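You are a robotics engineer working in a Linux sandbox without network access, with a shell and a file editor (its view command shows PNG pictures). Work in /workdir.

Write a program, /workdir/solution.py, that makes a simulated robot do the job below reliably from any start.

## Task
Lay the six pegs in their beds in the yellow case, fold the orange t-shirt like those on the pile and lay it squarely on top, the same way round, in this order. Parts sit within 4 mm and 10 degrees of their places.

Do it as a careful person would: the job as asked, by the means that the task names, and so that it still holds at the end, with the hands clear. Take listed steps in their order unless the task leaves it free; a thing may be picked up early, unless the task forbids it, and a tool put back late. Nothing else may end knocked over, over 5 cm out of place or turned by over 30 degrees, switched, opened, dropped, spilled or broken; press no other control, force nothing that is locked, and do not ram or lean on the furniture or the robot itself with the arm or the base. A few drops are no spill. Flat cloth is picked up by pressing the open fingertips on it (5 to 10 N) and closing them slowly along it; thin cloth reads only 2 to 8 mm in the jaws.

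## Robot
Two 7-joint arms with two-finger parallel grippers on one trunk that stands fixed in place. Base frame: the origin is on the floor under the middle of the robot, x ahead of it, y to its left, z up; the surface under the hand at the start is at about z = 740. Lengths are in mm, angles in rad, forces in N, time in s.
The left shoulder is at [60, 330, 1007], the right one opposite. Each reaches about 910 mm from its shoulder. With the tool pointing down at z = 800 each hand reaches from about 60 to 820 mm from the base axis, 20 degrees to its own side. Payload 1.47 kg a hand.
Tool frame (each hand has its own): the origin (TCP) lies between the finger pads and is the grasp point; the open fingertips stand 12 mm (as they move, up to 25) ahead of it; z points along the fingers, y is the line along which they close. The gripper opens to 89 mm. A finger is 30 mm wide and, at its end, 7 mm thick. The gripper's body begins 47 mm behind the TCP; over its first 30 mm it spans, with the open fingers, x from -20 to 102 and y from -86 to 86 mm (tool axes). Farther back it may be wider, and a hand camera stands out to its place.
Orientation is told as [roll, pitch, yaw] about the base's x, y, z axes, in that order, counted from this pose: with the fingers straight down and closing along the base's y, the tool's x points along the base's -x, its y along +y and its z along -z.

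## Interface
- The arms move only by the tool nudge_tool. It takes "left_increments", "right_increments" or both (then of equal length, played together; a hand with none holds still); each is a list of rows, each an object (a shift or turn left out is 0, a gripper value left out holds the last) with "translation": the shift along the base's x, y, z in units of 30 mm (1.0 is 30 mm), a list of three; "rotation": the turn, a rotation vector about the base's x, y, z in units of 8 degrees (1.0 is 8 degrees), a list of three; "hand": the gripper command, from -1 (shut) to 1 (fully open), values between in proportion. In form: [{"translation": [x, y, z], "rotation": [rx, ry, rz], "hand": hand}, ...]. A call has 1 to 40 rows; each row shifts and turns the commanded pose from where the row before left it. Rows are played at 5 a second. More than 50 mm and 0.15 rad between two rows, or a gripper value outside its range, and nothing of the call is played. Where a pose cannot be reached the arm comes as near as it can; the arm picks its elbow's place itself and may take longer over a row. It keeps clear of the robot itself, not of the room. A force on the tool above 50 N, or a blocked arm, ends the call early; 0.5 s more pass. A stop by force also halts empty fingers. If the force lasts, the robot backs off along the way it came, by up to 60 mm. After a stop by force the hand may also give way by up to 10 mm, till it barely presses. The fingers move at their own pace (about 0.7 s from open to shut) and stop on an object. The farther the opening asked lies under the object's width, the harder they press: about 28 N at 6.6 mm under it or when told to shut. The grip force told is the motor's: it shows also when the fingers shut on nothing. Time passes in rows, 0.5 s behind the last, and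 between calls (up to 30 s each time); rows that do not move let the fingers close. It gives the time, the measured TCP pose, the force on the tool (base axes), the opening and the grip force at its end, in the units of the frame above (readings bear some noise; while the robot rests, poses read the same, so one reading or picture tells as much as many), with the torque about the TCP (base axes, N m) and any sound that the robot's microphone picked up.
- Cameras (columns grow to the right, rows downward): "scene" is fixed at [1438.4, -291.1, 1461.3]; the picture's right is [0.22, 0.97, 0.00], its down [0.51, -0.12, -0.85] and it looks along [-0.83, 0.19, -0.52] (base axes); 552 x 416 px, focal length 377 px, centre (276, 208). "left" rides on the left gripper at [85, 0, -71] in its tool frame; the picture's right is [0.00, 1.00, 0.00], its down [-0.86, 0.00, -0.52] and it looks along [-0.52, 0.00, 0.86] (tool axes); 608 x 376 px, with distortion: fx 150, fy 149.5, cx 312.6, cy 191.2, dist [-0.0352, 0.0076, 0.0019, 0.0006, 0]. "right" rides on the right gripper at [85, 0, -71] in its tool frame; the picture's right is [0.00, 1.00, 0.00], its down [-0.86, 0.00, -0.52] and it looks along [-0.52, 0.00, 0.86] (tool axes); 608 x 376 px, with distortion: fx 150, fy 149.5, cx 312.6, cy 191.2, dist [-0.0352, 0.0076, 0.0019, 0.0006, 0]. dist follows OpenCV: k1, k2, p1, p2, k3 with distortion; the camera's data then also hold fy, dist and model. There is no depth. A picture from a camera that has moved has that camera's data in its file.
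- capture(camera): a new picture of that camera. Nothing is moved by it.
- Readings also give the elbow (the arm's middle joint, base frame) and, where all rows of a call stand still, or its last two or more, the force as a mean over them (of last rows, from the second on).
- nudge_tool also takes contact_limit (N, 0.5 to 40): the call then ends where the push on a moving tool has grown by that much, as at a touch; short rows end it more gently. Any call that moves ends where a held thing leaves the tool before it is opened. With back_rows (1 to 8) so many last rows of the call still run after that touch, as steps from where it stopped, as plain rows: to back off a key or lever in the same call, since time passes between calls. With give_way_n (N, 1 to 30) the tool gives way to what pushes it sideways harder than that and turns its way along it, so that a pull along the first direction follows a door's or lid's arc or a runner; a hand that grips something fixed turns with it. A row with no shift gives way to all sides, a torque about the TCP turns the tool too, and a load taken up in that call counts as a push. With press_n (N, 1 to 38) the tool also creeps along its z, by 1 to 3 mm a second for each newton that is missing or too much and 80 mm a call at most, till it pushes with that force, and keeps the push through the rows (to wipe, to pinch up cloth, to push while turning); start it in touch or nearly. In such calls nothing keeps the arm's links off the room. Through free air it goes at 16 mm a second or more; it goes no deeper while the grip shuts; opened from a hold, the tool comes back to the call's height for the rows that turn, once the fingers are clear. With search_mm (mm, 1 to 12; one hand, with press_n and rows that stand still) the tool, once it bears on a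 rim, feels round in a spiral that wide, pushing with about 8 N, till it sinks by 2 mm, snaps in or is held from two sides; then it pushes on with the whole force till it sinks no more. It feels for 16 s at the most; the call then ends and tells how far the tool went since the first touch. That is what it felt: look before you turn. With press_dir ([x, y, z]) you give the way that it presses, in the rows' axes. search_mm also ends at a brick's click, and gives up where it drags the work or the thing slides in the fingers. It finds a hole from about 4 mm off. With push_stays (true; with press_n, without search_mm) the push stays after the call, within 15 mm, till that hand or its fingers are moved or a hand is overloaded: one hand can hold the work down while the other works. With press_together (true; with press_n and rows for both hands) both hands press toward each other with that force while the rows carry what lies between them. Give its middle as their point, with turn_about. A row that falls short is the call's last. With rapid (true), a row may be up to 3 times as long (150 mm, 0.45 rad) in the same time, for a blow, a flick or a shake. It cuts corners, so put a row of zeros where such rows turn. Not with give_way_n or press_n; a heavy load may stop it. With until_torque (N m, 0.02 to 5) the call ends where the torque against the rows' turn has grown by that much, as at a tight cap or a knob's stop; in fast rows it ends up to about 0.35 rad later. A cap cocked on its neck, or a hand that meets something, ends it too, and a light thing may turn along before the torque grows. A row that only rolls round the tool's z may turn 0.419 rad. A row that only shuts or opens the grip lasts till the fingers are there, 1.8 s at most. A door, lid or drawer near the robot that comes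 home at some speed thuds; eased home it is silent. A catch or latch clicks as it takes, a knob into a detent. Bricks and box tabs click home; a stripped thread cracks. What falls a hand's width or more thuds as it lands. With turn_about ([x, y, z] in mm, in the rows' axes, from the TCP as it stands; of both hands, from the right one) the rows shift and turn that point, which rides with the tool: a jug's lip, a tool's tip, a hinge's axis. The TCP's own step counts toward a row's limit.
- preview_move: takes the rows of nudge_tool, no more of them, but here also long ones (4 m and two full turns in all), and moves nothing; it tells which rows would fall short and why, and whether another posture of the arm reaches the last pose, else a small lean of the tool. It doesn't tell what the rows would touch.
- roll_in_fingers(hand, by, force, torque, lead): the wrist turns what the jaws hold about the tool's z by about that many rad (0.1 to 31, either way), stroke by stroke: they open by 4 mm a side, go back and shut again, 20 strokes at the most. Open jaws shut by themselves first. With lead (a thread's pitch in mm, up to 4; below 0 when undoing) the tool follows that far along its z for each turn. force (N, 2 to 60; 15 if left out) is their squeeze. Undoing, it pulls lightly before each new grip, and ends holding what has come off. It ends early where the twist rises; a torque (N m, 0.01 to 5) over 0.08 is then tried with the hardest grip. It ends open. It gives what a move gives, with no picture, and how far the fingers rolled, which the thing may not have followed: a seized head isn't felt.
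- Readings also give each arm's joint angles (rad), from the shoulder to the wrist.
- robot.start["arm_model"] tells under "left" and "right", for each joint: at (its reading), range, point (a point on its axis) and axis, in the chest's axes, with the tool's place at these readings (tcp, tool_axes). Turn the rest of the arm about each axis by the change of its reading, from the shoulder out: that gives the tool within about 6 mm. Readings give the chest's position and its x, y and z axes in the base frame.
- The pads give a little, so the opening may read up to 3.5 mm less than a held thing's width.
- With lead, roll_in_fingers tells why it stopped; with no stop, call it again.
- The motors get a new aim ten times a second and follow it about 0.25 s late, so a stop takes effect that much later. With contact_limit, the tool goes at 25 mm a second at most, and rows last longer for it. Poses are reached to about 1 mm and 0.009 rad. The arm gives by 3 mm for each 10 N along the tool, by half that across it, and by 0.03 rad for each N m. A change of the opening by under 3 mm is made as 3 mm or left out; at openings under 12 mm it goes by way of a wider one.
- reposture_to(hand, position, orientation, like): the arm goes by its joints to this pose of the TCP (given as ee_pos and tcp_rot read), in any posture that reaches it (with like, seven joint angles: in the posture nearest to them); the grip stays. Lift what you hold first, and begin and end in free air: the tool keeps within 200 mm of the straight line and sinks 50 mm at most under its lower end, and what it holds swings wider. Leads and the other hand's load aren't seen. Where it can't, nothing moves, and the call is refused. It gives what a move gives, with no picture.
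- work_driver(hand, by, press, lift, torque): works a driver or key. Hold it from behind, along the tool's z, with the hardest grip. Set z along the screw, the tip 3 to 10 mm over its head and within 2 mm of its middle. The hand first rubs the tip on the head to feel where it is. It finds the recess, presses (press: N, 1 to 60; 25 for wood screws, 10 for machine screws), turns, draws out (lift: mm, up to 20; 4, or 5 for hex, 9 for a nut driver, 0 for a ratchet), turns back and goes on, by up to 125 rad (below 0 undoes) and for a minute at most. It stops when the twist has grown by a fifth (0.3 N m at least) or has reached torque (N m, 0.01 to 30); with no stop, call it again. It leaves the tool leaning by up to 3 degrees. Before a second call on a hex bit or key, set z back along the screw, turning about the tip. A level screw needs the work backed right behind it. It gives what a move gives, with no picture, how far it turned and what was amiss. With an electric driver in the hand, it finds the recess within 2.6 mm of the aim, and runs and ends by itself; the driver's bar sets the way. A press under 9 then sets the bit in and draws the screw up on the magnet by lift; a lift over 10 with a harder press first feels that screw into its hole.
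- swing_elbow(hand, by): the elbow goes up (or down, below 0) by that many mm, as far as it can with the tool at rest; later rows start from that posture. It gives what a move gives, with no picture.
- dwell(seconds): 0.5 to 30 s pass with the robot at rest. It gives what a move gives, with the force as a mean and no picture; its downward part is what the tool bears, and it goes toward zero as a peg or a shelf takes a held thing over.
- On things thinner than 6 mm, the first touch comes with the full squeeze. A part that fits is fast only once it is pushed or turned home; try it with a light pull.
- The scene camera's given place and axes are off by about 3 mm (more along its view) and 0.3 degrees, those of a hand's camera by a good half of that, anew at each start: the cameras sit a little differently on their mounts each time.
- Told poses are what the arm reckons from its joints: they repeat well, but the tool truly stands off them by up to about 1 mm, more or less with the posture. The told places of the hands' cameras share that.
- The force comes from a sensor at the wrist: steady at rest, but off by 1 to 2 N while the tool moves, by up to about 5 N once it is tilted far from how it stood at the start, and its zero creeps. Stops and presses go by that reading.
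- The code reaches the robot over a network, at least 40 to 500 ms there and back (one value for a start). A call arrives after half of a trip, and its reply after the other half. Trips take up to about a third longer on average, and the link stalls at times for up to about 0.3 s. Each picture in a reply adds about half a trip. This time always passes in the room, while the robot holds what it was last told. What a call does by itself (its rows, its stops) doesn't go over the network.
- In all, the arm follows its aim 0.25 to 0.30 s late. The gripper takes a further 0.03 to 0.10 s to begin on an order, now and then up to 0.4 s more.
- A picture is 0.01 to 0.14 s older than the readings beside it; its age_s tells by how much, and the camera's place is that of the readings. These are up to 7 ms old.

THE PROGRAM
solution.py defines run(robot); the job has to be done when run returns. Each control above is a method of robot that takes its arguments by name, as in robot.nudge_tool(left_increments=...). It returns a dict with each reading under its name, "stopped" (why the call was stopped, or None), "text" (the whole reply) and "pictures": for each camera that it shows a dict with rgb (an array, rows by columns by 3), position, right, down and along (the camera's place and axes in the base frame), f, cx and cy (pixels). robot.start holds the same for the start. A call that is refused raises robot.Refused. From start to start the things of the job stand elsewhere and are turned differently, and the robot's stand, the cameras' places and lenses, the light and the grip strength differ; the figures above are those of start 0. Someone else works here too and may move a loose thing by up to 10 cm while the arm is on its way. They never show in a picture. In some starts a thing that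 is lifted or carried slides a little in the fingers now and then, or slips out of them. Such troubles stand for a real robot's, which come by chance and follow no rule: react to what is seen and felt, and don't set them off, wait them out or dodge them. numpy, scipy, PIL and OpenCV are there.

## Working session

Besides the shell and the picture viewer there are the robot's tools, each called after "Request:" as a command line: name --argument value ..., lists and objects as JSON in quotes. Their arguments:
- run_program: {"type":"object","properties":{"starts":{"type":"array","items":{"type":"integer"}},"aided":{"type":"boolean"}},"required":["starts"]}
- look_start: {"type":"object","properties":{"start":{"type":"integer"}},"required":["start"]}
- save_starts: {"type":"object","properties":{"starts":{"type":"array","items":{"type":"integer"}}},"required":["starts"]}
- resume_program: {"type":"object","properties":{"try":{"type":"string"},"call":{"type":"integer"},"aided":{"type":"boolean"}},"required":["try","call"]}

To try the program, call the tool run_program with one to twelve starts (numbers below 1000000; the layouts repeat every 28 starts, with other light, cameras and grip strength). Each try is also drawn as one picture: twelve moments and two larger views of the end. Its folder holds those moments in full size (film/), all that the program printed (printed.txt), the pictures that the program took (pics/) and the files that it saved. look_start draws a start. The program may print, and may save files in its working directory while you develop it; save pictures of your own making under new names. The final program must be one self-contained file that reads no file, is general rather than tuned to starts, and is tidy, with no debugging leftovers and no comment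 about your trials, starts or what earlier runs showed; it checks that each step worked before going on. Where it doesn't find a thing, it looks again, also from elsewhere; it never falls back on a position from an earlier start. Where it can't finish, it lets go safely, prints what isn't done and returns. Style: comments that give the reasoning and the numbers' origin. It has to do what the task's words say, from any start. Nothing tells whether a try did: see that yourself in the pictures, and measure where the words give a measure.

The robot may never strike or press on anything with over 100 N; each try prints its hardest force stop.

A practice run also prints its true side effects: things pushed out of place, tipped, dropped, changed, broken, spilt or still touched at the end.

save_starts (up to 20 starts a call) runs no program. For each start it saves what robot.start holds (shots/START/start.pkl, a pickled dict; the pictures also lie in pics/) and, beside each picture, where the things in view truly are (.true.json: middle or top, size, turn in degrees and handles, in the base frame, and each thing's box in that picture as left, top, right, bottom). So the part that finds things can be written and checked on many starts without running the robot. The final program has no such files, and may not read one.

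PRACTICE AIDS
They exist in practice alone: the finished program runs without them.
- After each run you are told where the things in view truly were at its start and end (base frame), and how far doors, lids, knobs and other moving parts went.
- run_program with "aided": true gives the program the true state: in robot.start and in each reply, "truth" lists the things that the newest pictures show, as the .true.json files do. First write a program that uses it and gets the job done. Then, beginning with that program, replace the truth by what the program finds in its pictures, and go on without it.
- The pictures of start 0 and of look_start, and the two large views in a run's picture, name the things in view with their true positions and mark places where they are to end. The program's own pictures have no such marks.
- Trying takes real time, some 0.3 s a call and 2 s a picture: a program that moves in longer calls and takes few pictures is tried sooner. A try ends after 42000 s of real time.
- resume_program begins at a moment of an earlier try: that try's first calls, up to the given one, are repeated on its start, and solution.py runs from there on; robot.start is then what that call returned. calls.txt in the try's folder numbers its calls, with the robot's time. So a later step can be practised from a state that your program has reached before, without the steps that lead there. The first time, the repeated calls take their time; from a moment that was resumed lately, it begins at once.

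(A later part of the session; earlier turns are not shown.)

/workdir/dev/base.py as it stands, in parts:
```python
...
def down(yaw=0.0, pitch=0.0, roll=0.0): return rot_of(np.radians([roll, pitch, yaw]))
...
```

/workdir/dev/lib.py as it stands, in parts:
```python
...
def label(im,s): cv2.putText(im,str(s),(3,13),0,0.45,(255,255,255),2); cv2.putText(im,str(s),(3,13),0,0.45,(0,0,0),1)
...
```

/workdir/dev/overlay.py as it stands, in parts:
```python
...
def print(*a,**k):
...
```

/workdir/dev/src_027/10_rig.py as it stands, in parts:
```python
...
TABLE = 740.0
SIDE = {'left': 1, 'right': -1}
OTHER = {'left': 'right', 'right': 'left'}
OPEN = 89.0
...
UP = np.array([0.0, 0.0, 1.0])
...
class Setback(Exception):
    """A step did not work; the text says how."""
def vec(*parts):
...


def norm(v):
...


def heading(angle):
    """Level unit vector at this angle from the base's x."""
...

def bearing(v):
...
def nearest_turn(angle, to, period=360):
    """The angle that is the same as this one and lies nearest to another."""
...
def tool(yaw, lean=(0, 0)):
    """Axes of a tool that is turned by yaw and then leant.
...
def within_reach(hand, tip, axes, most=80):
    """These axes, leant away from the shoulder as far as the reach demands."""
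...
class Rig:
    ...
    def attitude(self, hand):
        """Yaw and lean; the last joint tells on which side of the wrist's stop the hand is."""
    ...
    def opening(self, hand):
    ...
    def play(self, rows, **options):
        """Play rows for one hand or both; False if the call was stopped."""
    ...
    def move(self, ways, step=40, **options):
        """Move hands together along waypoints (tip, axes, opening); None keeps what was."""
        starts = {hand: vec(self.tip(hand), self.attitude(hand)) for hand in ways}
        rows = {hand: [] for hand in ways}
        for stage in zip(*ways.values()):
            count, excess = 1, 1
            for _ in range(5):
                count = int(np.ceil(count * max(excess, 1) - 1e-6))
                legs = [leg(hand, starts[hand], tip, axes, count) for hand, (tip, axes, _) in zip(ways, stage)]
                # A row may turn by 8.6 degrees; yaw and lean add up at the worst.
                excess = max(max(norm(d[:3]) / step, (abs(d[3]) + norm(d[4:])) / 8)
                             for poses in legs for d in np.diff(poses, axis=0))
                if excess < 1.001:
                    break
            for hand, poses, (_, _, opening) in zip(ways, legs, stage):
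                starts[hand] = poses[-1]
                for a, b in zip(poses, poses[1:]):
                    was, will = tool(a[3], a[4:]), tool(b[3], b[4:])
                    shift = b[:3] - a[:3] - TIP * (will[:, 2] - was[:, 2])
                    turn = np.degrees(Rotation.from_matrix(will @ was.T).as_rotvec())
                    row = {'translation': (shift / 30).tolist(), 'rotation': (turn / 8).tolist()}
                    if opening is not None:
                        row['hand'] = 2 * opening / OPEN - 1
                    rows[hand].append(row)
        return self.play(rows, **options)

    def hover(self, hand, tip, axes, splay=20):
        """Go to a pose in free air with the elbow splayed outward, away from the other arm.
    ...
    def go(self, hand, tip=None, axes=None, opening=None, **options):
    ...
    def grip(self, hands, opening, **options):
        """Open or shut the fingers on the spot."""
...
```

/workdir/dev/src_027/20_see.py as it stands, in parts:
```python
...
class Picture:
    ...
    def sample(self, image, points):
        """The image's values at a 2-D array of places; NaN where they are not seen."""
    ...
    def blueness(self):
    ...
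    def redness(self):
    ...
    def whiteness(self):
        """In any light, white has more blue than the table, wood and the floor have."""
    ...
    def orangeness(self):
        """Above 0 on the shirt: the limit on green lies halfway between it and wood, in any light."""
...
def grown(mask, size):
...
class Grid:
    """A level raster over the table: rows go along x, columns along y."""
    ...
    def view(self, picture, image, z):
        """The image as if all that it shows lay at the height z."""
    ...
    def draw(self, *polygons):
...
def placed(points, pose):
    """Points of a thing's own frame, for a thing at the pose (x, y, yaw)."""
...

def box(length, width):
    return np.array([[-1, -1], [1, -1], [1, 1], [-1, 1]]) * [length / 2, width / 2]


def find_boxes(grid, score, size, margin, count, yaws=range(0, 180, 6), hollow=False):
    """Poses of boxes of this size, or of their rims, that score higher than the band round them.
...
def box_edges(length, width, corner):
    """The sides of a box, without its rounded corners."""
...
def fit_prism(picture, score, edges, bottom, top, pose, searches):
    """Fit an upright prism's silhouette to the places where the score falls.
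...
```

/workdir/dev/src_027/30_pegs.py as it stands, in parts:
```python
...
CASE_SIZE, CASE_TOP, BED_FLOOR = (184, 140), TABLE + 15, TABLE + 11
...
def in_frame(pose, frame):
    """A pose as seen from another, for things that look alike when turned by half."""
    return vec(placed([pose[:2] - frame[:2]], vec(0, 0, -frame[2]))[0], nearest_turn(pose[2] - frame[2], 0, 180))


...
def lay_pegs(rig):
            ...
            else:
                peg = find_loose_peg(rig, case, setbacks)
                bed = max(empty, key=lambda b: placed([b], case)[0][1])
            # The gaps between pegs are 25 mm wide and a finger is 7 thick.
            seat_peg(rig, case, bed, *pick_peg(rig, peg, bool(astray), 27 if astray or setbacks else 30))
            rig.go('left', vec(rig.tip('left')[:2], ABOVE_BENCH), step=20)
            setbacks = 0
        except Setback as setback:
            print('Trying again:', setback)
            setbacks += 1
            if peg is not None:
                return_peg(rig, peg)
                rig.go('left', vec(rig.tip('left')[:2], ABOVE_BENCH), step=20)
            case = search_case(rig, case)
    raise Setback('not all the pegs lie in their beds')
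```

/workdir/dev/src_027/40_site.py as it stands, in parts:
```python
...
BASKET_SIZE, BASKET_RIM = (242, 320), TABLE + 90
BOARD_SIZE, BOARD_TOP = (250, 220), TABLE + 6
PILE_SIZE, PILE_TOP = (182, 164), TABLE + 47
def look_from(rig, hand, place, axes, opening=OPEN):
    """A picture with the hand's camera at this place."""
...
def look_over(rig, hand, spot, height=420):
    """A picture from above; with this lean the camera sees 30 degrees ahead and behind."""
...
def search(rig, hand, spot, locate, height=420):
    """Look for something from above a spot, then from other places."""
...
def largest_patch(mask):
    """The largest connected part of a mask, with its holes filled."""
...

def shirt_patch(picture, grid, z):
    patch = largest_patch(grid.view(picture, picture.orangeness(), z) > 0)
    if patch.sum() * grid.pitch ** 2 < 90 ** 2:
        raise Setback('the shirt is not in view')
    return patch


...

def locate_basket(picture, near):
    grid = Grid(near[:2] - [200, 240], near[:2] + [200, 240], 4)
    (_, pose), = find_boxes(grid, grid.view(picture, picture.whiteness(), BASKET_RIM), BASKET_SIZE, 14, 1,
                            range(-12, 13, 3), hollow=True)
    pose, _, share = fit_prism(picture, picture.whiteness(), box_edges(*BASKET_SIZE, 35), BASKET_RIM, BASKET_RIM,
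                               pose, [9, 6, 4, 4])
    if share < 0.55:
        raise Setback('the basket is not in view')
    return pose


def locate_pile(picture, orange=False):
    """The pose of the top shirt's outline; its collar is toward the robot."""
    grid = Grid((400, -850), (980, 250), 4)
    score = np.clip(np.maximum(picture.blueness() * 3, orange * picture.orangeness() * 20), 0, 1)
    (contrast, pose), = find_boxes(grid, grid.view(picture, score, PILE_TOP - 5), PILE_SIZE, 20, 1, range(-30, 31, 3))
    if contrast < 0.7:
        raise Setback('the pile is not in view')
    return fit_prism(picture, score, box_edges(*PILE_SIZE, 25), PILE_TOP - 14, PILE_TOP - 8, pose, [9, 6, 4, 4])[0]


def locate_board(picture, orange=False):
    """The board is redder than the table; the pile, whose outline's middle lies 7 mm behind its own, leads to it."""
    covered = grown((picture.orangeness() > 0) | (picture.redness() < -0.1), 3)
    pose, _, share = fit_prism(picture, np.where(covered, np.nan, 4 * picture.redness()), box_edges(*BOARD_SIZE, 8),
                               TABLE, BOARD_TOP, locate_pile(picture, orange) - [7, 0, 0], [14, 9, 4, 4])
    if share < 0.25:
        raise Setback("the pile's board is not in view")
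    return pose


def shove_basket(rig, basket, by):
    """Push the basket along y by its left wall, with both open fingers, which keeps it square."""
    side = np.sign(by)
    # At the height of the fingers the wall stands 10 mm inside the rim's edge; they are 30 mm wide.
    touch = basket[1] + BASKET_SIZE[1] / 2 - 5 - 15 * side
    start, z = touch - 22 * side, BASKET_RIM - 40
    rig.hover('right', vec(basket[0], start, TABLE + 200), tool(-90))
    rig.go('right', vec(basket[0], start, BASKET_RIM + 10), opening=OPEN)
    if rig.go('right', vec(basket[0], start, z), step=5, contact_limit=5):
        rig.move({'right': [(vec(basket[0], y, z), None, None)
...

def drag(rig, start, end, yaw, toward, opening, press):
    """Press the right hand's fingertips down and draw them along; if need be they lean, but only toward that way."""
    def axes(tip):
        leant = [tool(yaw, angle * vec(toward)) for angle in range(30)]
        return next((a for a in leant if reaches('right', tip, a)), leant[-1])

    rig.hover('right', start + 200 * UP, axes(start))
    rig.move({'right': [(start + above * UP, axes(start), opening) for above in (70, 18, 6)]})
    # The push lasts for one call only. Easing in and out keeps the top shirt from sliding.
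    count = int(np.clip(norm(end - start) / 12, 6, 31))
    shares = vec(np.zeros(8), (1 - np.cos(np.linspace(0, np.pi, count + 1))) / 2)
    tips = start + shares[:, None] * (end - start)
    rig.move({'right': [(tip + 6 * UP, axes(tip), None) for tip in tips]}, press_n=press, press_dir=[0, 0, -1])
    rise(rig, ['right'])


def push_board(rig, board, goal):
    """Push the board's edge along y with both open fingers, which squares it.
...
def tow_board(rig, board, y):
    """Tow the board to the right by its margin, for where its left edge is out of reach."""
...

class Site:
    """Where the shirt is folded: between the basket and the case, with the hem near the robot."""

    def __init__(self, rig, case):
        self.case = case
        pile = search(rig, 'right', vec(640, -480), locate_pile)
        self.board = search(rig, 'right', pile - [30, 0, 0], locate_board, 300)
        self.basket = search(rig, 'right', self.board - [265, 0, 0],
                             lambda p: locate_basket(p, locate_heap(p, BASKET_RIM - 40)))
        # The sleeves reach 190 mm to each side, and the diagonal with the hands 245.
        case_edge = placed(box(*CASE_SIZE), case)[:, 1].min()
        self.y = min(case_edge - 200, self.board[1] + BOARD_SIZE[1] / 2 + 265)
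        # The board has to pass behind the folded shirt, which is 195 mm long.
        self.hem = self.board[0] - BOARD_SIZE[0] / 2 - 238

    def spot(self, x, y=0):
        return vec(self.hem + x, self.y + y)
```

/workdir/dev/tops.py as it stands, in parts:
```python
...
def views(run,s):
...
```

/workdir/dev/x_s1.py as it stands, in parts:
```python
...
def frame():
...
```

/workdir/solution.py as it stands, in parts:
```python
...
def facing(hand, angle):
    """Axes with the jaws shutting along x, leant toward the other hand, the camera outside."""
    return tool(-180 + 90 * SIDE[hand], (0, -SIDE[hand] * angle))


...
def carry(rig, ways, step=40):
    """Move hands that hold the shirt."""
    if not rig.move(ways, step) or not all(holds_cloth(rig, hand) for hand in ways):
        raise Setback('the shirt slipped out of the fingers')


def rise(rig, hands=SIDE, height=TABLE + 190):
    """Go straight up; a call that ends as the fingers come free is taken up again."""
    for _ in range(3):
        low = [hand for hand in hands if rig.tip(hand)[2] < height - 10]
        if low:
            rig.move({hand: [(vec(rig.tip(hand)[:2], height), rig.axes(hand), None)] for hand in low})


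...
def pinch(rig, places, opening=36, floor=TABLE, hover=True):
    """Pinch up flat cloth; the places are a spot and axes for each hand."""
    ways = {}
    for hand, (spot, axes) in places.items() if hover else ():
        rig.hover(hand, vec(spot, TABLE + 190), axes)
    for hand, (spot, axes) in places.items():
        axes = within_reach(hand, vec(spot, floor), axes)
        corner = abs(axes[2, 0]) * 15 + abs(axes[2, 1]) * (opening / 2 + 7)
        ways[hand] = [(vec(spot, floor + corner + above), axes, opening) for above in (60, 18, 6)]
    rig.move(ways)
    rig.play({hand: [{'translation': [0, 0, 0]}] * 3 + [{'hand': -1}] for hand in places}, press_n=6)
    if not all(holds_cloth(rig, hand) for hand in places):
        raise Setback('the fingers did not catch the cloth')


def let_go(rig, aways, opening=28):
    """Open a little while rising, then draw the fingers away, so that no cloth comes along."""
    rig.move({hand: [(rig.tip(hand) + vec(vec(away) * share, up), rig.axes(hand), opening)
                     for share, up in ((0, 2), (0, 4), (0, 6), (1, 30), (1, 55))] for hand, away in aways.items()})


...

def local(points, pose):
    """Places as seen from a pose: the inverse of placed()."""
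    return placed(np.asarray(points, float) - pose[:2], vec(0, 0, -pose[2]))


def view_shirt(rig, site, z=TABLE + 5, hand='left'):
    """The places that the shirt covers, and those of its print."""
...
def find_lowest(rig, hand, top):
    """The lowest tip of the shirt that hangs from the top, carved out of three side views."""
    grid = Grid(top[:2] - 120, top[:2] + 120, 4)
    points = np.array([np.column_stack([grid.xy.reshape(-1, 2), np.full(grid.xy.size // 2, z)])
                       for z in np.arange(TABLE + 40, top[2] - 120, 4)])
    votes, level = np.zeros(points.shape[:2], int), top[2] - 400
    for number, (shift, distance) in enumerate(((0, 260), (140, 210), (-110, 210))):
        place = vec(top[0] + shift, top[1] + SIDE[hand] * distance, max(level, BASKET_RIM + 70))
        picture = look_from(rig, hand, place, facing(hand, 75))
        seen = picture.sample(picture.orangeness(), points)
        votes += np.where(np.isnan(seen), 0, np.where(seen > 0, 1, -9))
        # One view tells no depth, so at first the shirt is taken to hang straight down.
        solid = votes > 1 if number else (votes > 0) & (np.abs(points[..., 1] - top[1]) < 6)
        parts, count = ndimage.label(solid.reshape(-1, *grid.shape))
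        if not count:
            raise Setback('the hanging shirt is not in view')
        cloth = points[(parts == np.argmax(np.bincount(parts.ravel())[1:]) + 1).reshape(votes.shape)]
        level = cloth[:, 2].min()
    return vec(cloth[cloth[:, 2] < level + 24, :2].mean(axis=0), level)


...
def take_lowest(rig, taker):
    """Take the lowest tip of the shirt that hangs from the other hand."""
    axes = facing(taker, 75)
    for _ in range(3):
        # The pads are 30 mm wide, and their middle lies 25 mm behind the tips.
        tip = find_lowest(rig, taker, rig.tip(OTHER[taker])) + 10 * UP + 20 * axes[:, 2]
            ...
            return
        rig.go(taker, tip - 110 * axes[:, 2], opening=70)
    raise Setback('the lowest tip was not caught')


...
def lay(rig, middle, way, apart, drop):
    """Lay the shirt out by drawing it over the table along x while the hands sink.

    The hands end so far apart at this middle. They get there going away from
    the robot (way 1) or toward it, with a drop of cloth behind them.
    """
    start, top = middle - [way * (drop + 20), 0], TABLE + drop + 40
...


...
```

View /workdir/tmp/a.png

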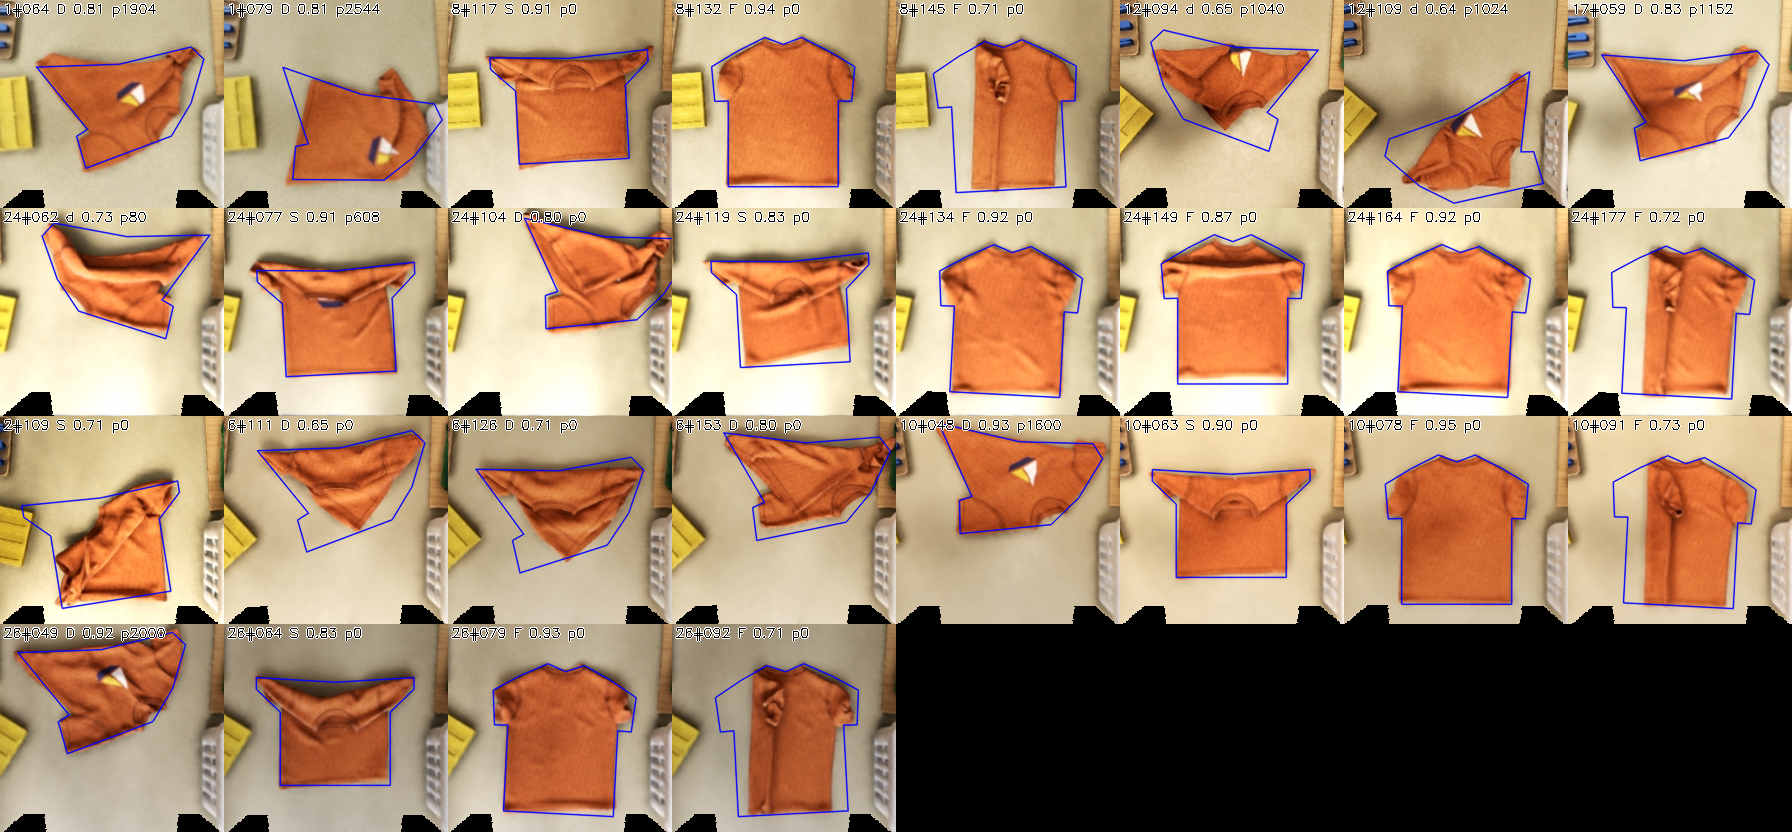

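```bash
cd /workdir; python3 - <<'EOF'
import re
s=open('dev/src/40_site.py').read()
a=s.index('def shirt_patch'); b=s.index('def locate_basket')
s=s[:a]+'''class Cloth:
    """The shirt as a picture from above shows it round a spot, taken to lie at the height z."""

    def __init__(self, picture, spot, z):
        self.grid = Grid(spot[:2] - 350, spot[:2] + 350, 2)
        orange = self.grid.view(picture, picture.orangeness(), z)
        self.patch = largest_patch(orange > 0)
        self.points = self.grid.xy[self.patch]
        if 4 * len(self.points) < 90 ** 2:
            raise Setback('the shirt is not in view')
        self.middle = self.points.mean(axis=0)
        # The print on the chest covers 2500 square mm; an eighth of it tells which side is up.
        self.shows_print = 4 * np.sum(self.patch & (orange < -0.1)) > 300

    def match(self, outline):
        """The best pose for an outline, and what the two then share as a part of what either covers."""
        patch, middle = self.patch[::2, ::2].astype(np.float32), outline.mean(axis=0)
        stamp, fits = Grid((-300, -300), (301, 301), 4), []
        for yaw in range(-24, 25, 3):
            mask = stamp.draw(placed(outline - middle, vec(0, 0, yaw))).astype(np.float32)
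            shared = cv2.filter2D(patch, -1, mask, borderType=cv2.BORDER_CONSTANT)
            cell = np.unravel_index(np.argmax(shared), shared.shape)
            fits.append((vec(placed([-middle], vec(self.grid.xy[::2, ::2][cell], yaw))[0], yaw),
                         shared[cell] / (mask.sum() + patch.sum() - shared[cell])))
        return max(fits, key=lambda fit: fit[1])

    def corner(self, score):
        """Where to pinch the corner that scores highest: amid the cloth within 30 mm of it."""
        return self.points[np.linalg.norm(self.points - self.points[np.argmax(score)], axis=1) < 30].mean(axis=0)

    def corners(self, pose, *directions):
        return [self.corner(local(self.points, pose) @ direction) for direction in directions]

    def extent(self, pose, axis, low=-999, high=999):
        """From where to where the cloth reaches along one of a pose's axes, between two marks on the other."""
        points = local(self.points, pose)
        band = points[(points[:, 1 - axis] > low) & (points[:, 1 - axis] < high), axis]
        if not len(band):
            raise Setback('the shirt does not lie as it should')
        return np.percentile(band, [0.3, 99.7])

    def centred(self, pose, first, last):
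        """The pose with its axis midway between the cloth's sides, as they run between two marks."""
        marks = np.arange(first, last, 10)
        slope, shift = np.polyfit(marks, [self.extent(pose, 1, v - 5, v + 5).mean() for v in marks], 1)
        return vec(placed([(0, shift)], pose)[0], pose[2] + np.degrees(slope))

    def as_packet(self):
        """The middle and the size of the folded shirt."""
        pose = self.centred(vec(self.middle, 0), -50, 60)
        ends, sides = self.extent(pose, 0), self.extent(pose, 1)
        return vec(placed([(ends.mean(), sides.mean())], pose)[0], pose[2]), vec(np.ptp(ends), np.ptp(sides))


'''+s[b:]
a=s.index('def locate_basket'); b=s.index('def drag')
s=s[:a]+'''def locate_basket(picture, near):
    grid = Grid(near[:2] - [240, 280], near[:2] + [240, 280], 4)
    (_, pose), = find_boxes(grid, grid.view(picture, picture.whiteness(), BASKET_RIM), BASKET_SIZE, 14, 1,
                            range(-21, 22, 3), hollow=True)
    pose, _, share = fit_prism(picture, picture.whiteness(), box_edges(*BASKET_SIZE, 35), BASKET_RIM, BASKET_RIM,
                               pose, [9, 6, 4, 4])
    if share < 0.55:
        raise Setback('the basket is not in view')
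    return pose


def locate_pile(picture):
    """The pose of the top shirt's outline; its collar is toward the robot."""
    grid = Grid((400, -850), (980, 250), 4)
    score = np.clip(picture.blueness() * 3, 0, 1)
    (contrast, pose), = find_boxes(grid, grid.view(picture, score, PILE_TOP - 5), PILE_SIZE, 20, 1, range(-30, 31, 3))
    if contrast < 0.7:
        raise Setback('the pile is not in view')
    return fit_prism(picture, score, box_edges(*PILE_SIZE, 25), PILE_TOP - 14, PILE_TOP - 8, pose, [9, 6, 4, 4])[0]


def locate_board(picture, near):
    """The board is redder than the table. The pile on it leads to it, or else the folded shirt on the pile."""
    try:
        pile = locate_pile(picture)
    except Setback:
        pile, _ = Cloth(picture, near, PILE_TOP + 12).as_packet()
    covered = grown((picture.orangeness() > 0) | (picture.redness() < -0.1), 3)
    pose, _, share = fit_prism(picture, np.where(covered, np.nan, 4 * picture.redness()), box_edges(*BOARD_SIZE, 8),
                               TABLE, BOARD_TOP, pile - [7, 0, 0], [20, 14, 9, 4, 4])
    if share < 0.25:
        raise Setback("the pile's board is not in view")
    return pose


def shove_basket(rig, basket, axis, by):
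    """Push the basket along x by its near wall or along y by its left one. Both open fingers keep it square."""
    way = np.sign(by) * np.eye(2)[axis]
    # At the height of the fingers the wall stands 10 mm inside the rim's edge; they are 30 mm wide.
    touch = placed([(vec(BASKET_SIZE) / 2 - 5) * [axis - 1, axis]], basket)[0] - 15 * way
    start, z = touch - 22 * way, BASKET_RIM - 40
    rig.hover('right', vec(start, TABLE + 200), tool(-180 + 90 * axis))
    rig.go('right', vec(start, BASKET_RIM + 10), opening=OPEN)
    if rig.go('right', vec(start, z), step=5, contact_limit=5):
        rig.move({'right': [(vec(touch + far * way, z), None, None) for far in (0, abs(by), abs(by) - 10)]}, step=12)
    rig.go('right', vec(rig.tip('right')[:2], TABLE + 200))


'''+s[b:]
a=s.index('class Site')
s=s[:a]+'''class Site:
    """Where the shirt is folded: between the basket and the case, with the hem near the robot."""

    def __init__(self, rig, case):
        self.board = search(rig, 'right', vec(640, -480), locate_pile)
        self.board_home = self.find_board(rig)
        self.basket = self.board - [275, 0, 0]
        self.basket_home = self.find_basket(rig)
        # The sleeves reach 200 mm to each side, and the diagonal 250 to the right.
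        case_edge = placed(box(*CASE_SIZE), case)[:, 1].min()
        self.y = min(case_edge - 200, self.board[1] + BOARD_SIZE[1] / 2 + 265)
        # The board has to pass behind the folded shirt, which is 195 mm long.
        self.hem = self.board[0] - BOARD_SIZE[0] / 2 - 238
        self.basket_aside = vec(self.basket[0], min(self.basket[1], self.y - 228 - BASKET_SIZE[1] / 2))

    def spot(self, x, y=0):
        return vec(self.hem + x, self.y + y)

    def is_free(self, points):
        """Whether a hand can come down at these places: on the bare table, or well inside the basket."""
        on_table = np.abs(np.asarray(points) - self.spot(190, -10)) < (240, 225)
        in_basket = np.abs(local(points, self.basket)) < vec(BASKET_SIZE) / 2 - 55
        return on_table.all(axis=1) | in_basket.all(axis=1)

    def find_basket(self, rig):
        self.basket = search(rig, 'right', self.basket, lambda picture: locate_basket(picture, self.basket))
        return self.basket

    def find_board(self, rig):
        self.board = search(rig, 'right', self.board - [30, 0, 0], lambda picture: locate_board(picture, self.board), 300)
        return self.board

    def move_basket(self, rig, goal):
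        for _ in range(4):
            way = goal[:2] - self.find_basket(rig)[:2]
            axis = int(np.argmax(np.abs(way) - [8, 0]))
            if abs(way[axis]) < 20 - 8 * axis:
                return
            shove_basket(rig, self.basket, axis, way[axis])
            self.basket = self.basket + way[axis] * np.eye(3)[axis]
        raise Setback('the basket does not go to its place')

    def move_board(self, rig, goal):
        for _ in range(4):
            board = self.find_board(rig)
            if abs(goal[1] - board[1]) < 15 and abs(goal[2] - board[2]) < 6:
                return
            # The right hand reaches the board's left edge only when that is right of y = -160.
            if goal[1] < board[1] and board[1] > -250:
                tow_board(rig, board, -275)
                self.board = vec(board[0], -275, board[2])
            else:
                push_board(rig, board, goal)
                self.board = vec(board[0], goal[1:])
        raise Setback("the pile's board does not go to its place")


'''
open('dev/src/40_site.py','w').write(s)
s=open('dev/src/20_see.py').read()
s=s.replace('''def box(length''','''def local(points, pose):
    """Places as seen from a pose: the inverse of placed()."""
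    return placed(np.asarray(points, float) - pose[:2], vec(0, 0, -pose[2]))


def box(length''')
open('dev/src/20_see.py','w').write(s)
s=open('dev/src/30_pegs.py').read()
s=s.replace("placed([pose[:2] - frame[:2]], vec(0, 0, -frame[2]))[0]","local([pose[:2]], frame)[0]")
open('dev/src/30_pegs.py','w').write(s)
EOF
cat > dev/src/50_spread.py <<'EOF'
# ---------------------------------------------------------------- handling cloth

def facing(hand, angle):
    """Axes with the jaws shutting along x, leant toward the other hand, the camera outside."""
    return tool(-180 + 90 * SIDE[hand], (0, -SIDE[hand] * angle))


def holds_cloth(rig, hand):
    return 0.5 < rig.opening(hand) < 20


def carry(rig, ways, step=40):
    """Move hands that hold the shirt."""
    if not rig.move(ways, step) or not all(holds_cloth(rig, hand) for hand in ways):
        raise Setback('the shirt slipped out of the fingers')


def rise(rig, hands=SIDE, height=TABLE + 190):
    """Go straight up; a call that ends as the fingers come free is taken up again."""
    for _ in range(3):
        low = [hand for hand in hands if rig.tip(hand)[2] < height - 10]
        if low:
            rig.move({hand: [(vec(rig.tip(hand)[:2], height), rig.axes(hand), None)] for hand in low})


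def stand_back(rig, site, hands=SIDE):
    rise(rig, hands)
    for hand in hands:
        spot = vec(site.spot(130, 300 * SIDE[hand]), TABLE + 280)
        if norm(spot - rig.tip(hand)) > 10:
            rig.hover(hand, spot, tool(-180))


def view_shirt(rig, site, z=TABLE + 5):
    stand_back(rig, site)
    picture = look_over(rig, 'left', site.spot(185))
    stand_back(rig, site)
    return Cloth(picture, site.spot(200), z)


def let_go(rig, aways, opening=28):
    """Open a little while rising, then draw the fingers away, so that no cloth comes along."""
    rig.move({hand: [(rig.tip(hand) + vec(vec(away) * share, up), rig.axes(hand), opening)
                     for share, up in ((0, 2), (0, 4), (0, 6), (1, 30), (1, 55))] for hand, away in aways.items()})


def hover_over(rig, places):
    for hand, (spot, axes) in places.items():
        rig.hover(hand, vec(spot, TABLE + 190), axes)


def pinch(rig, places, opening=36, floor=TABLE):
    """Pinch up flat cloth from above; the places are a spot and axes for each hand."""
    empty = list(places)
    for press, heights in ((6, (60, 18, 6)), (9, (18, 18, 6))):
        ways = {}
        for hand in empty:
            spot, axes = places[hand]
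            axes = within_reach(hand, vec(spot, floor), axes)
            corner = abs(axes[2, 0]) * 15 + abs(axes[2, 1]) * (opening / 2 + 7)
            ways[hand] = [(vec(spot, floor + corner + above), axes, opening) for above in heights]
        rig.move(ways)
        rig.play({hand: [{'translation': [0, 0, 0]}] * 3 + [{'hand': -1}] for hand in empty}, press_n=press)
        empty = [hand for hand in places if not holds_cloth(rig, hand)]
        if not empty:
            return
    let_go(rig, {hand: (0, 0) for hand in places})
    raise Setback('the fingers did not catch the cloth')


def put_down(rig, site):
    """After a setback: lay what the hands still hold across the near half of the site."""
    holders = [hand for hand in SIDE if holds_cloth(rig, hand)]
    for hand in holders[:-1]:
        let_go(rig, {hand: (0, 25 * SIDE[hand])})
    stand_back(rig, site, [hand for hand in SIDE if hand not in holders[-1:]])
    for hand in holders[-1:]:
        rise(rig, [hand], TABLE + 400)
        rig.move({hand: [(vec(site.spot(80, SIDE[hand] * y), TABLE + z), facing(hand, 0), None)
                         for y, z in ((-60, 430), (0, 200), (150, 25))]})
        let_go(rig, {hand: (0, 20 * SIDE[hand])})
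    stand_back(rig, site)


# ---------------------------------------------------------------- spreading the shirt

def mirrored(half):
    return np.vstack([half, np.array(half)[::-1] * [1, -1]])


# The shirt's outlines (along x, along y) as rectified pictures show them after it was laid out by
# its hem, by its sleeves, and by a sleeve on the right and the hem's opposite corner on the left.
FLAT = mirrored([(0, 143), (223, 143), (222, 178), (312, 186), (353, 118), (388, 48), (370, 0)])
BY_SLEEVES = mirrored([(0, 143), (190, 143), (250, 205), (280, 205), (268, 0)])
BY_DIAGONAL = np.array([(0, 205), (-20, 0), (10, -185), (-20, -210), (-135, -165), (-215, -110),
                        (-275, 110), (-190, 125), (-175, 95)])
HANGING = TABLE + 590   # the shirt hangs 450 mm at most, and a hand has to pass below it


def lift_by_tip(rig, site, cloth, toward):
    """Lift the shirt with the right hand by the corner that sticks out farthest, favouring one way."""
    out, free = cloth.points - cloth.middle, site.is_free(cloth.points)
    if not free.any():
        raise Setback('the shirt lies where no hand can take it')
    tip = cloth.corner(np.where(free, np.linalg.norm(out, axis=1) + out @ toward, -999))
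    # The camera's side of the hand is over the shirt, where no wall of the basket can be.
    axes = tool(np.clip(nearest_turn(bearing(cloth.middle - tip) - 180, -180), -300, -60))
    hover_over(rig, {'right': (tip, axes)})
    pinch(rig, {'right': (tip, axes)}, floor=TABLE + 4)
    carry(rig, {'right': [(vec(tip + share * (cloth.middle - tip), TABLE + height), axes, None)
                          for share, height in ((0.1, 50), (1, 200), (1, 530))]}, 30)


def find_lowest(rig, hand, top):
    """The lowest tip of the shirt that hangs from the top, carved out of three side views.

    Of two tips that hang about as low, it is the one nearer to this hand.
    """
    grid = Grid(top[:2] - 120, top[:2] + 120, 4)
    points = np.array([np.column_stack([grid.xy.reshape(-1, 2), np.full(grid.xy.size // 2, z)])
                       for z in np.arange(TABLE + 40, top[2] - 120, 4)])
    votes, level = np.zeros(points.shape[:2], int), top[2] - 400
    for number, (shift, distance) in enumerate(((0, 260), (150, 200), (-130, 200))):
        place = vec(top[0] + shift, top[1] + SIDE[hand] * distance, max(level, BASKET_RIM + 70))
        picture = look_from(rig, hand, place, facing(hand, 75))
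        seen = picture.sample(picture.orangeness(), points)
        votes += np.where(np.isnan(seen), 0, np.where(seen > 0, 1, -9))
        # One view tells no depth, so at first the shirt is taken to hang straight down.
        solid = votes > 1 if number else (votes > 0) & (np.abs(points[..., 1] - top[1]) < 6)
        parts, count = ndimage.label(solid.reshape(-1, *grid.shape))
        if not count:
            raise Setback('the hanging shirt is not in view')
        cloth = points[(parts == np.argmax(np.bincount(parts.ravel())[1:]) + 1).reshape(votes.shape)]
        level = cloth[:, 2].min()
    height = cloth[:, 2] - 0.3 * SIDE[hand] * cloth[:, 1]
    tip = cloth[height < height.min() + 8]
    return vec(tip[:, :2].mean(axis=0), tip[:, 2].min())


def take_lowest(rig, site, taker):
    """Take the lowest tip of the shirt that hangs from the other hand; gives the length between the hands."""
    holder, axes = OTHER[taker], facing(taker, 75)
    carry(rig, {holder: [(vec(site.spot(160), HANGING), facing(holder, 55), None)]})
    # The next tip may hang only 55 mm behind this one, so the fingers go deeper only after a miss.
    for past in (22, 35, 50):
        lowest = find_lowest(rig, taker, rig.tip(holder))
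        tip = lowest + 8 * UP + past * axes[:, 2] * [1, 1, 0.3]
        rig.move({taker: [(tip - 110 * axes[:, 2], axes, 70), (tip, None, None)]})
        rig.grip([taker], 0)
        if holds_cloth(rig, taker):
            return HANGING - lowest[2]
        rig.go(taker, tip - 110 * axes[:, 2], opening=70)
    raise Setback('the lowest tip was not caught')


def hold_apart(rig, site, apart, height, angle):
    carry(rig, {hand: [(vec(site.spot(160, SIDE[hand] * apart / 2), height), facing(hand, angle), None)]
                for hand in SIDE})


def lay(rig, middle, way, apart, drop):
    """Lay the shirt out by drawing it over the table along x while the hands sink.

    The hands end so far apart at this middle. They get there going away from
    the robot (way 1) or toward it, with a drop of cloth behind them.
    """
    start, top = middle - [way * (drop + 20), 0], TABLE + drop + 40
    stations = (start, top), (start, top - 30), ((start + middle) / 2, TABLE + drop / 2 + 12), (middle, TABLE + 16)
    axes = {hand: tool(nearest_turn(-90, rig.attitude(hand)[0], 180)) for hand in SIDE}
    carry(rig, {hand: [(vec(spot + [0, SIDE[hand] * apart / 2], z), axes[hand], None) for spot, z in stations]
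                for hand in SIDE}, 35)
    let_go(rig, {hand: (22 * way, 0) for hand in SIDE})


def lay_by_diagonal(rig, site, cloth, toward):
    """Hung from any corner, the shirt's lowest point is the opposite corner, over 400 mm below."""
    lift_by_tip(rig, site, cloth, toward)
    for turn, taker in enumerate(('left', 'right', 'left')):
        length = take_lowest(rig, site, taker)
        if length > 395 or turn == 2:
            break
        # The first hold was no corner. That hand lets go from beside the other, so the shirt does not fall far.
        holder = OTHER[taker]
        hold_apart(rig, site, 170, HANGING - 90, 55)
        rig.grip([holder], 70)
        rig.go(holder, vec(site.spot(160, SIDE[holder] * 300), HANGING - 170), facing(holder, 65))
    apart = min(length - 25, 400)
    hold_apart(rig, site, apart - 20, TABLE + 330, 10)
    lay(rig, site.spot(340, -12), 1, apart, 260)


def lift_by_corners(rig, site, corners, drop, apart):
    """Pinch two corners and lift them over the rest, so that nothing is dragged."""
    right, left = sorted(corners, key=lambda spot: spot[1])
    line, here, half = bearing(left - right), (left + right) / 2, norm(left - right) / 2 - 5
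    yaw = nearest_turn(line, -170, 180)
    places = {'left': (left, tool(yaw)), 'right': (right, tool(yaw))}
    hover_over(rig, places)
    pinch(rig, places)
    ways = {hand: [] for hand in SIDE}
    for share, height, turn in ((0.05, 30, 0), (0.6, 0.45 * drop, 0), (0.9, 0.85 * drop, 0.3), (1, drop + 40, 1)):
        aside = (half + turn * (apart / 2 - half)) * heading(line + turn * (90 - line))[:2]
        for hand in SIDE:
            ways[hand].append((vec(here + share * (site.spot(230) - here) + SIDE[hand] * aside, TABLE + height),
                               tool(yaw + turn * (90 - line)), None))
    carry(rig, ways)


def lay_by_sleeves(rig, site, sleeves):
    """The body then hangs square below the sleeves, with only the collar tipped over."""
    lift_by_corners(rig, site, sleeves, 310, 365)
    lay(rig, site.spot(325), 1, 375, 305)


def lay_by_hem(rig, site, corners):
    """The hem has to be just taut, so the hands part till it pulls and then give back 14 mm."""
    lift_by_corners(rig, site, corners, 385, 250)
    rig.go('left', rig.tip('right') + [0, 300, 0], step=5, contact_limit=3)
    lay(rig, site.spot(20), -1, norm(rig.tip('left') - rig.tip('right')) - 14, 375)


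def find_shirt(rig, site):
    try:
        cloth = view_shirt(rig, site)
        if cloth.middle[1] > site.y - 228:
            return cloth
    except Setback:
        pass
    return search(rig, 'right', site.basket, lambda picture: Cloth(picture, site.basket, TABLE + 8))


def spread(rig, site):
    """Lay the shirt flat and face down, with its hem near the robot; gives it and its pose.

    Each lift by two corners leaves an outline in which the next two can be
    told: first a diagonal, then the sleeves, last the hem.
    """
    fresh_starts, hem_lifts = 0, 0
    for _ in range(SPREAD_TRIES):
        try:
            cloth = find_shirt(rig, site)
            outline, pose, share = max(((outline, *cloth.match(outline)) for outline in
                                        (FLAT, BY_SLEEVES, BY_DIAGONAL, BY_DIAGONAL * [1, -1])), key=lambda fit: fit[2])
            square = share > 0.78 and (outline is FLAT or outline is BY_SLEEVES)
            side = 1 if outline is BY_DIAGONAL else -1
            hem = cloth.corners(pose, (-1, 1), (-1, -1))
            sleeves = cloth.corners(pose, *(((0.3, 1), (0.3, -1)) if square else ((0.2, -side), (-1, 0.7 * side))))
            whole_hem = square and norm(hem[0] - hem[1]) > 235 and site.is_free(hem).all()
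            if square and cloth.shows_print:
                # Two hands cannot swap left and right, so the right hand starts again at the left sleeve.
                lay_by_diagonal(rig, site, cloth, vec(1, 3))
            elif whole_hem and outline is FLAT and share > 0.9:
                return cloth, cloth.centred(pose, 20, 200)
            elif whole_hem and hem_lifts % 3 < 2:
                hem_lifts += 1
                lay_by_hem(rig, site, hem)
            elif share > 0.73 and norm(sleeves[0] - sleeves[1]) > 280 and site.is_free(sleeves).all():
                hem_lifts = 0
                lay_by_sleeves(rig, site, sleeves)
            else:
                fresh_starts += 1
                hem_lifts = 0
                lay_by_diagonal(rig, site, cloth, 0.5 * heading((90, -90, -90, 180)[fresh_starts % 4])[:2])
        except Setback as setback:
            print('Trying again:', setback)
            put_down(rig, site)
    raise Setback('the shirt could not be spread out')


EOF
cat > dev/src/60_fold.py <<'EOF'
# ---------------------------------------------------------------- folding

HALF_WIDTH = 87     # between the 164 mm that the pile's top shows and the 180 of its foot
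GATHER = 18         # a pinch gathers half of its opening: that much more cloth ends in the fingers


def turn_over(rig, moves, rise):
    """Carry pinched edges over in an arc. A move is (start, end, yaw, first lean, last lean)."""
    pinch(rig, {hand: (start, tool(yaw, first)) for hand, (start, _, yaw, first, _) in moves.items()})
    carry(rig, {hand: [(vec(start + (end - start) * (1 - np.cos(np.pi * t)) / 2,
                            TABLE + rise * norm(end - start) / 2 * np.sin(np.pi * t) + 4 + 13 * t),
                        tool(yaw, first + t * (last - first)), None) for t in np.arange(1, 9) / 8]
                for hand, (start, end, yaw, first, last) in moves.items()}, 28)
    let_go(rig, {hand: 18 * (end - start) / norm(end - start) for hand, (start, end, *_) in moves.items()}, 26)


def fold_side(rig, site, cloth, pose, side):
    """Fold one side over the back: the hand of that side takes the sleeve, the other the hem's corner."""
    far, near = ('left', 'right')[::side]
    out, yaw = side * heading(pose[2] + 90)[:2], pose[2] - 180
    hem = cloth.extent(pose, 0, side * 100 - 20, side * 100 + 20)[0]
    moves = {}
    # The fingers end leaning back toward the crease, which lays the edge down flat.
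    for hand, v, inset, first, last in ((near, hem + 20, 10, 0, 28), (far, 272, 14, -10, 38)):
        other_edge, edge = side * cloth.extent(pose, 1, v - 17, v + 22)[::side]
        crease = HALF_WIDTH if side > 0 else np.clip(2 * HALF_WIDTH + other_edge, 75, 100)
        start, end = placed([(v, side * (edge - inset)), (v, side * (2 * crease + GATHER - edge + inset))], pose)
        moves[hand] = start, end, yaw, first * out, last * out
    # The near hand crosses the shirt low, under the other arm.
    far_x, near_x = moves[far][0][0], moves[near][0][0]
    rig.hover(far, vec(moves[far][0], TABLE + 190), tool(yaw, moves[far][3]), 45)
    rig.hover(near, vec(near_x, site.y - side * 140, TABLE + 190), tool(yaw), 0)
    rig.move({near: [(vec(near_x, site.y - side * 110, TABLE + 60), None, 36), (vec(moves[near][0], TABLE + 45), None, None)]})
    try:
        turn_over(rig, moves, 0.8)
    finally:
        if not any(holds_cloth(rig, hand) for hand in SIDE):
            rig.move({far: [(rig.tip(far) + 50 * UP, tool(yaw), None),
                            (vec(far_x, site.y + side * 160, TABLE + 190), None, None)],
                      near: [(vec(near_x, site.y - side * 40, TABLE + 85), None, None),
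                             (vec(near_x, site.y - side * 160, TABLE + 190), tool(-180), None)]})
    cloth = view_shirt(rig, site)
    if side * cloth.extent(pose, 1)[::side][1] > HALF_WIDTH + 32:
        raise Setback('a side of the shirt is not folded in')
    return cloth


def fold_in_half(rig, site, cloth, pose, overhang, lean):
    """Carry the shoulders over to the hem."""
    pose = cloth.centred(pose, 30, 330)
    (hem, collar), width = cloth.extent(pose, 0), np.ptp(cloth.extent(pose, 1))
    if collar - hem < 360 or not 155 < width < 200:
        raise Setback('the shirt is not folded to an even strip')
    ahead, left = heading(pose[2])[:2], heading(pose[2] + 90)[:2]
    moves = {}
    for hand, side in SIDE.items():
        u = side * 64
        v = cloth.extent(pose, 0, u - 12, u + 12)[1] - 20
        start, end = placed([(v, u), (hem - overhang + collar - v + GATHER, u)], pose)
        # The hands are only 128 mm apart, so their bodies lean away from each other.
        moves[hand] = start, end, pose[2] - 180 + 90 * side, -side * 18 * left, -side * 14 * left + lean * ahead
    hover_over(rig, {hand: (start, tool(yaw, first)) for hand, (start, _, yaw, first, _) in moves.items()})
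    turn_over(rig, moves, 0.85)


EOF
```

```text
(no output)
```

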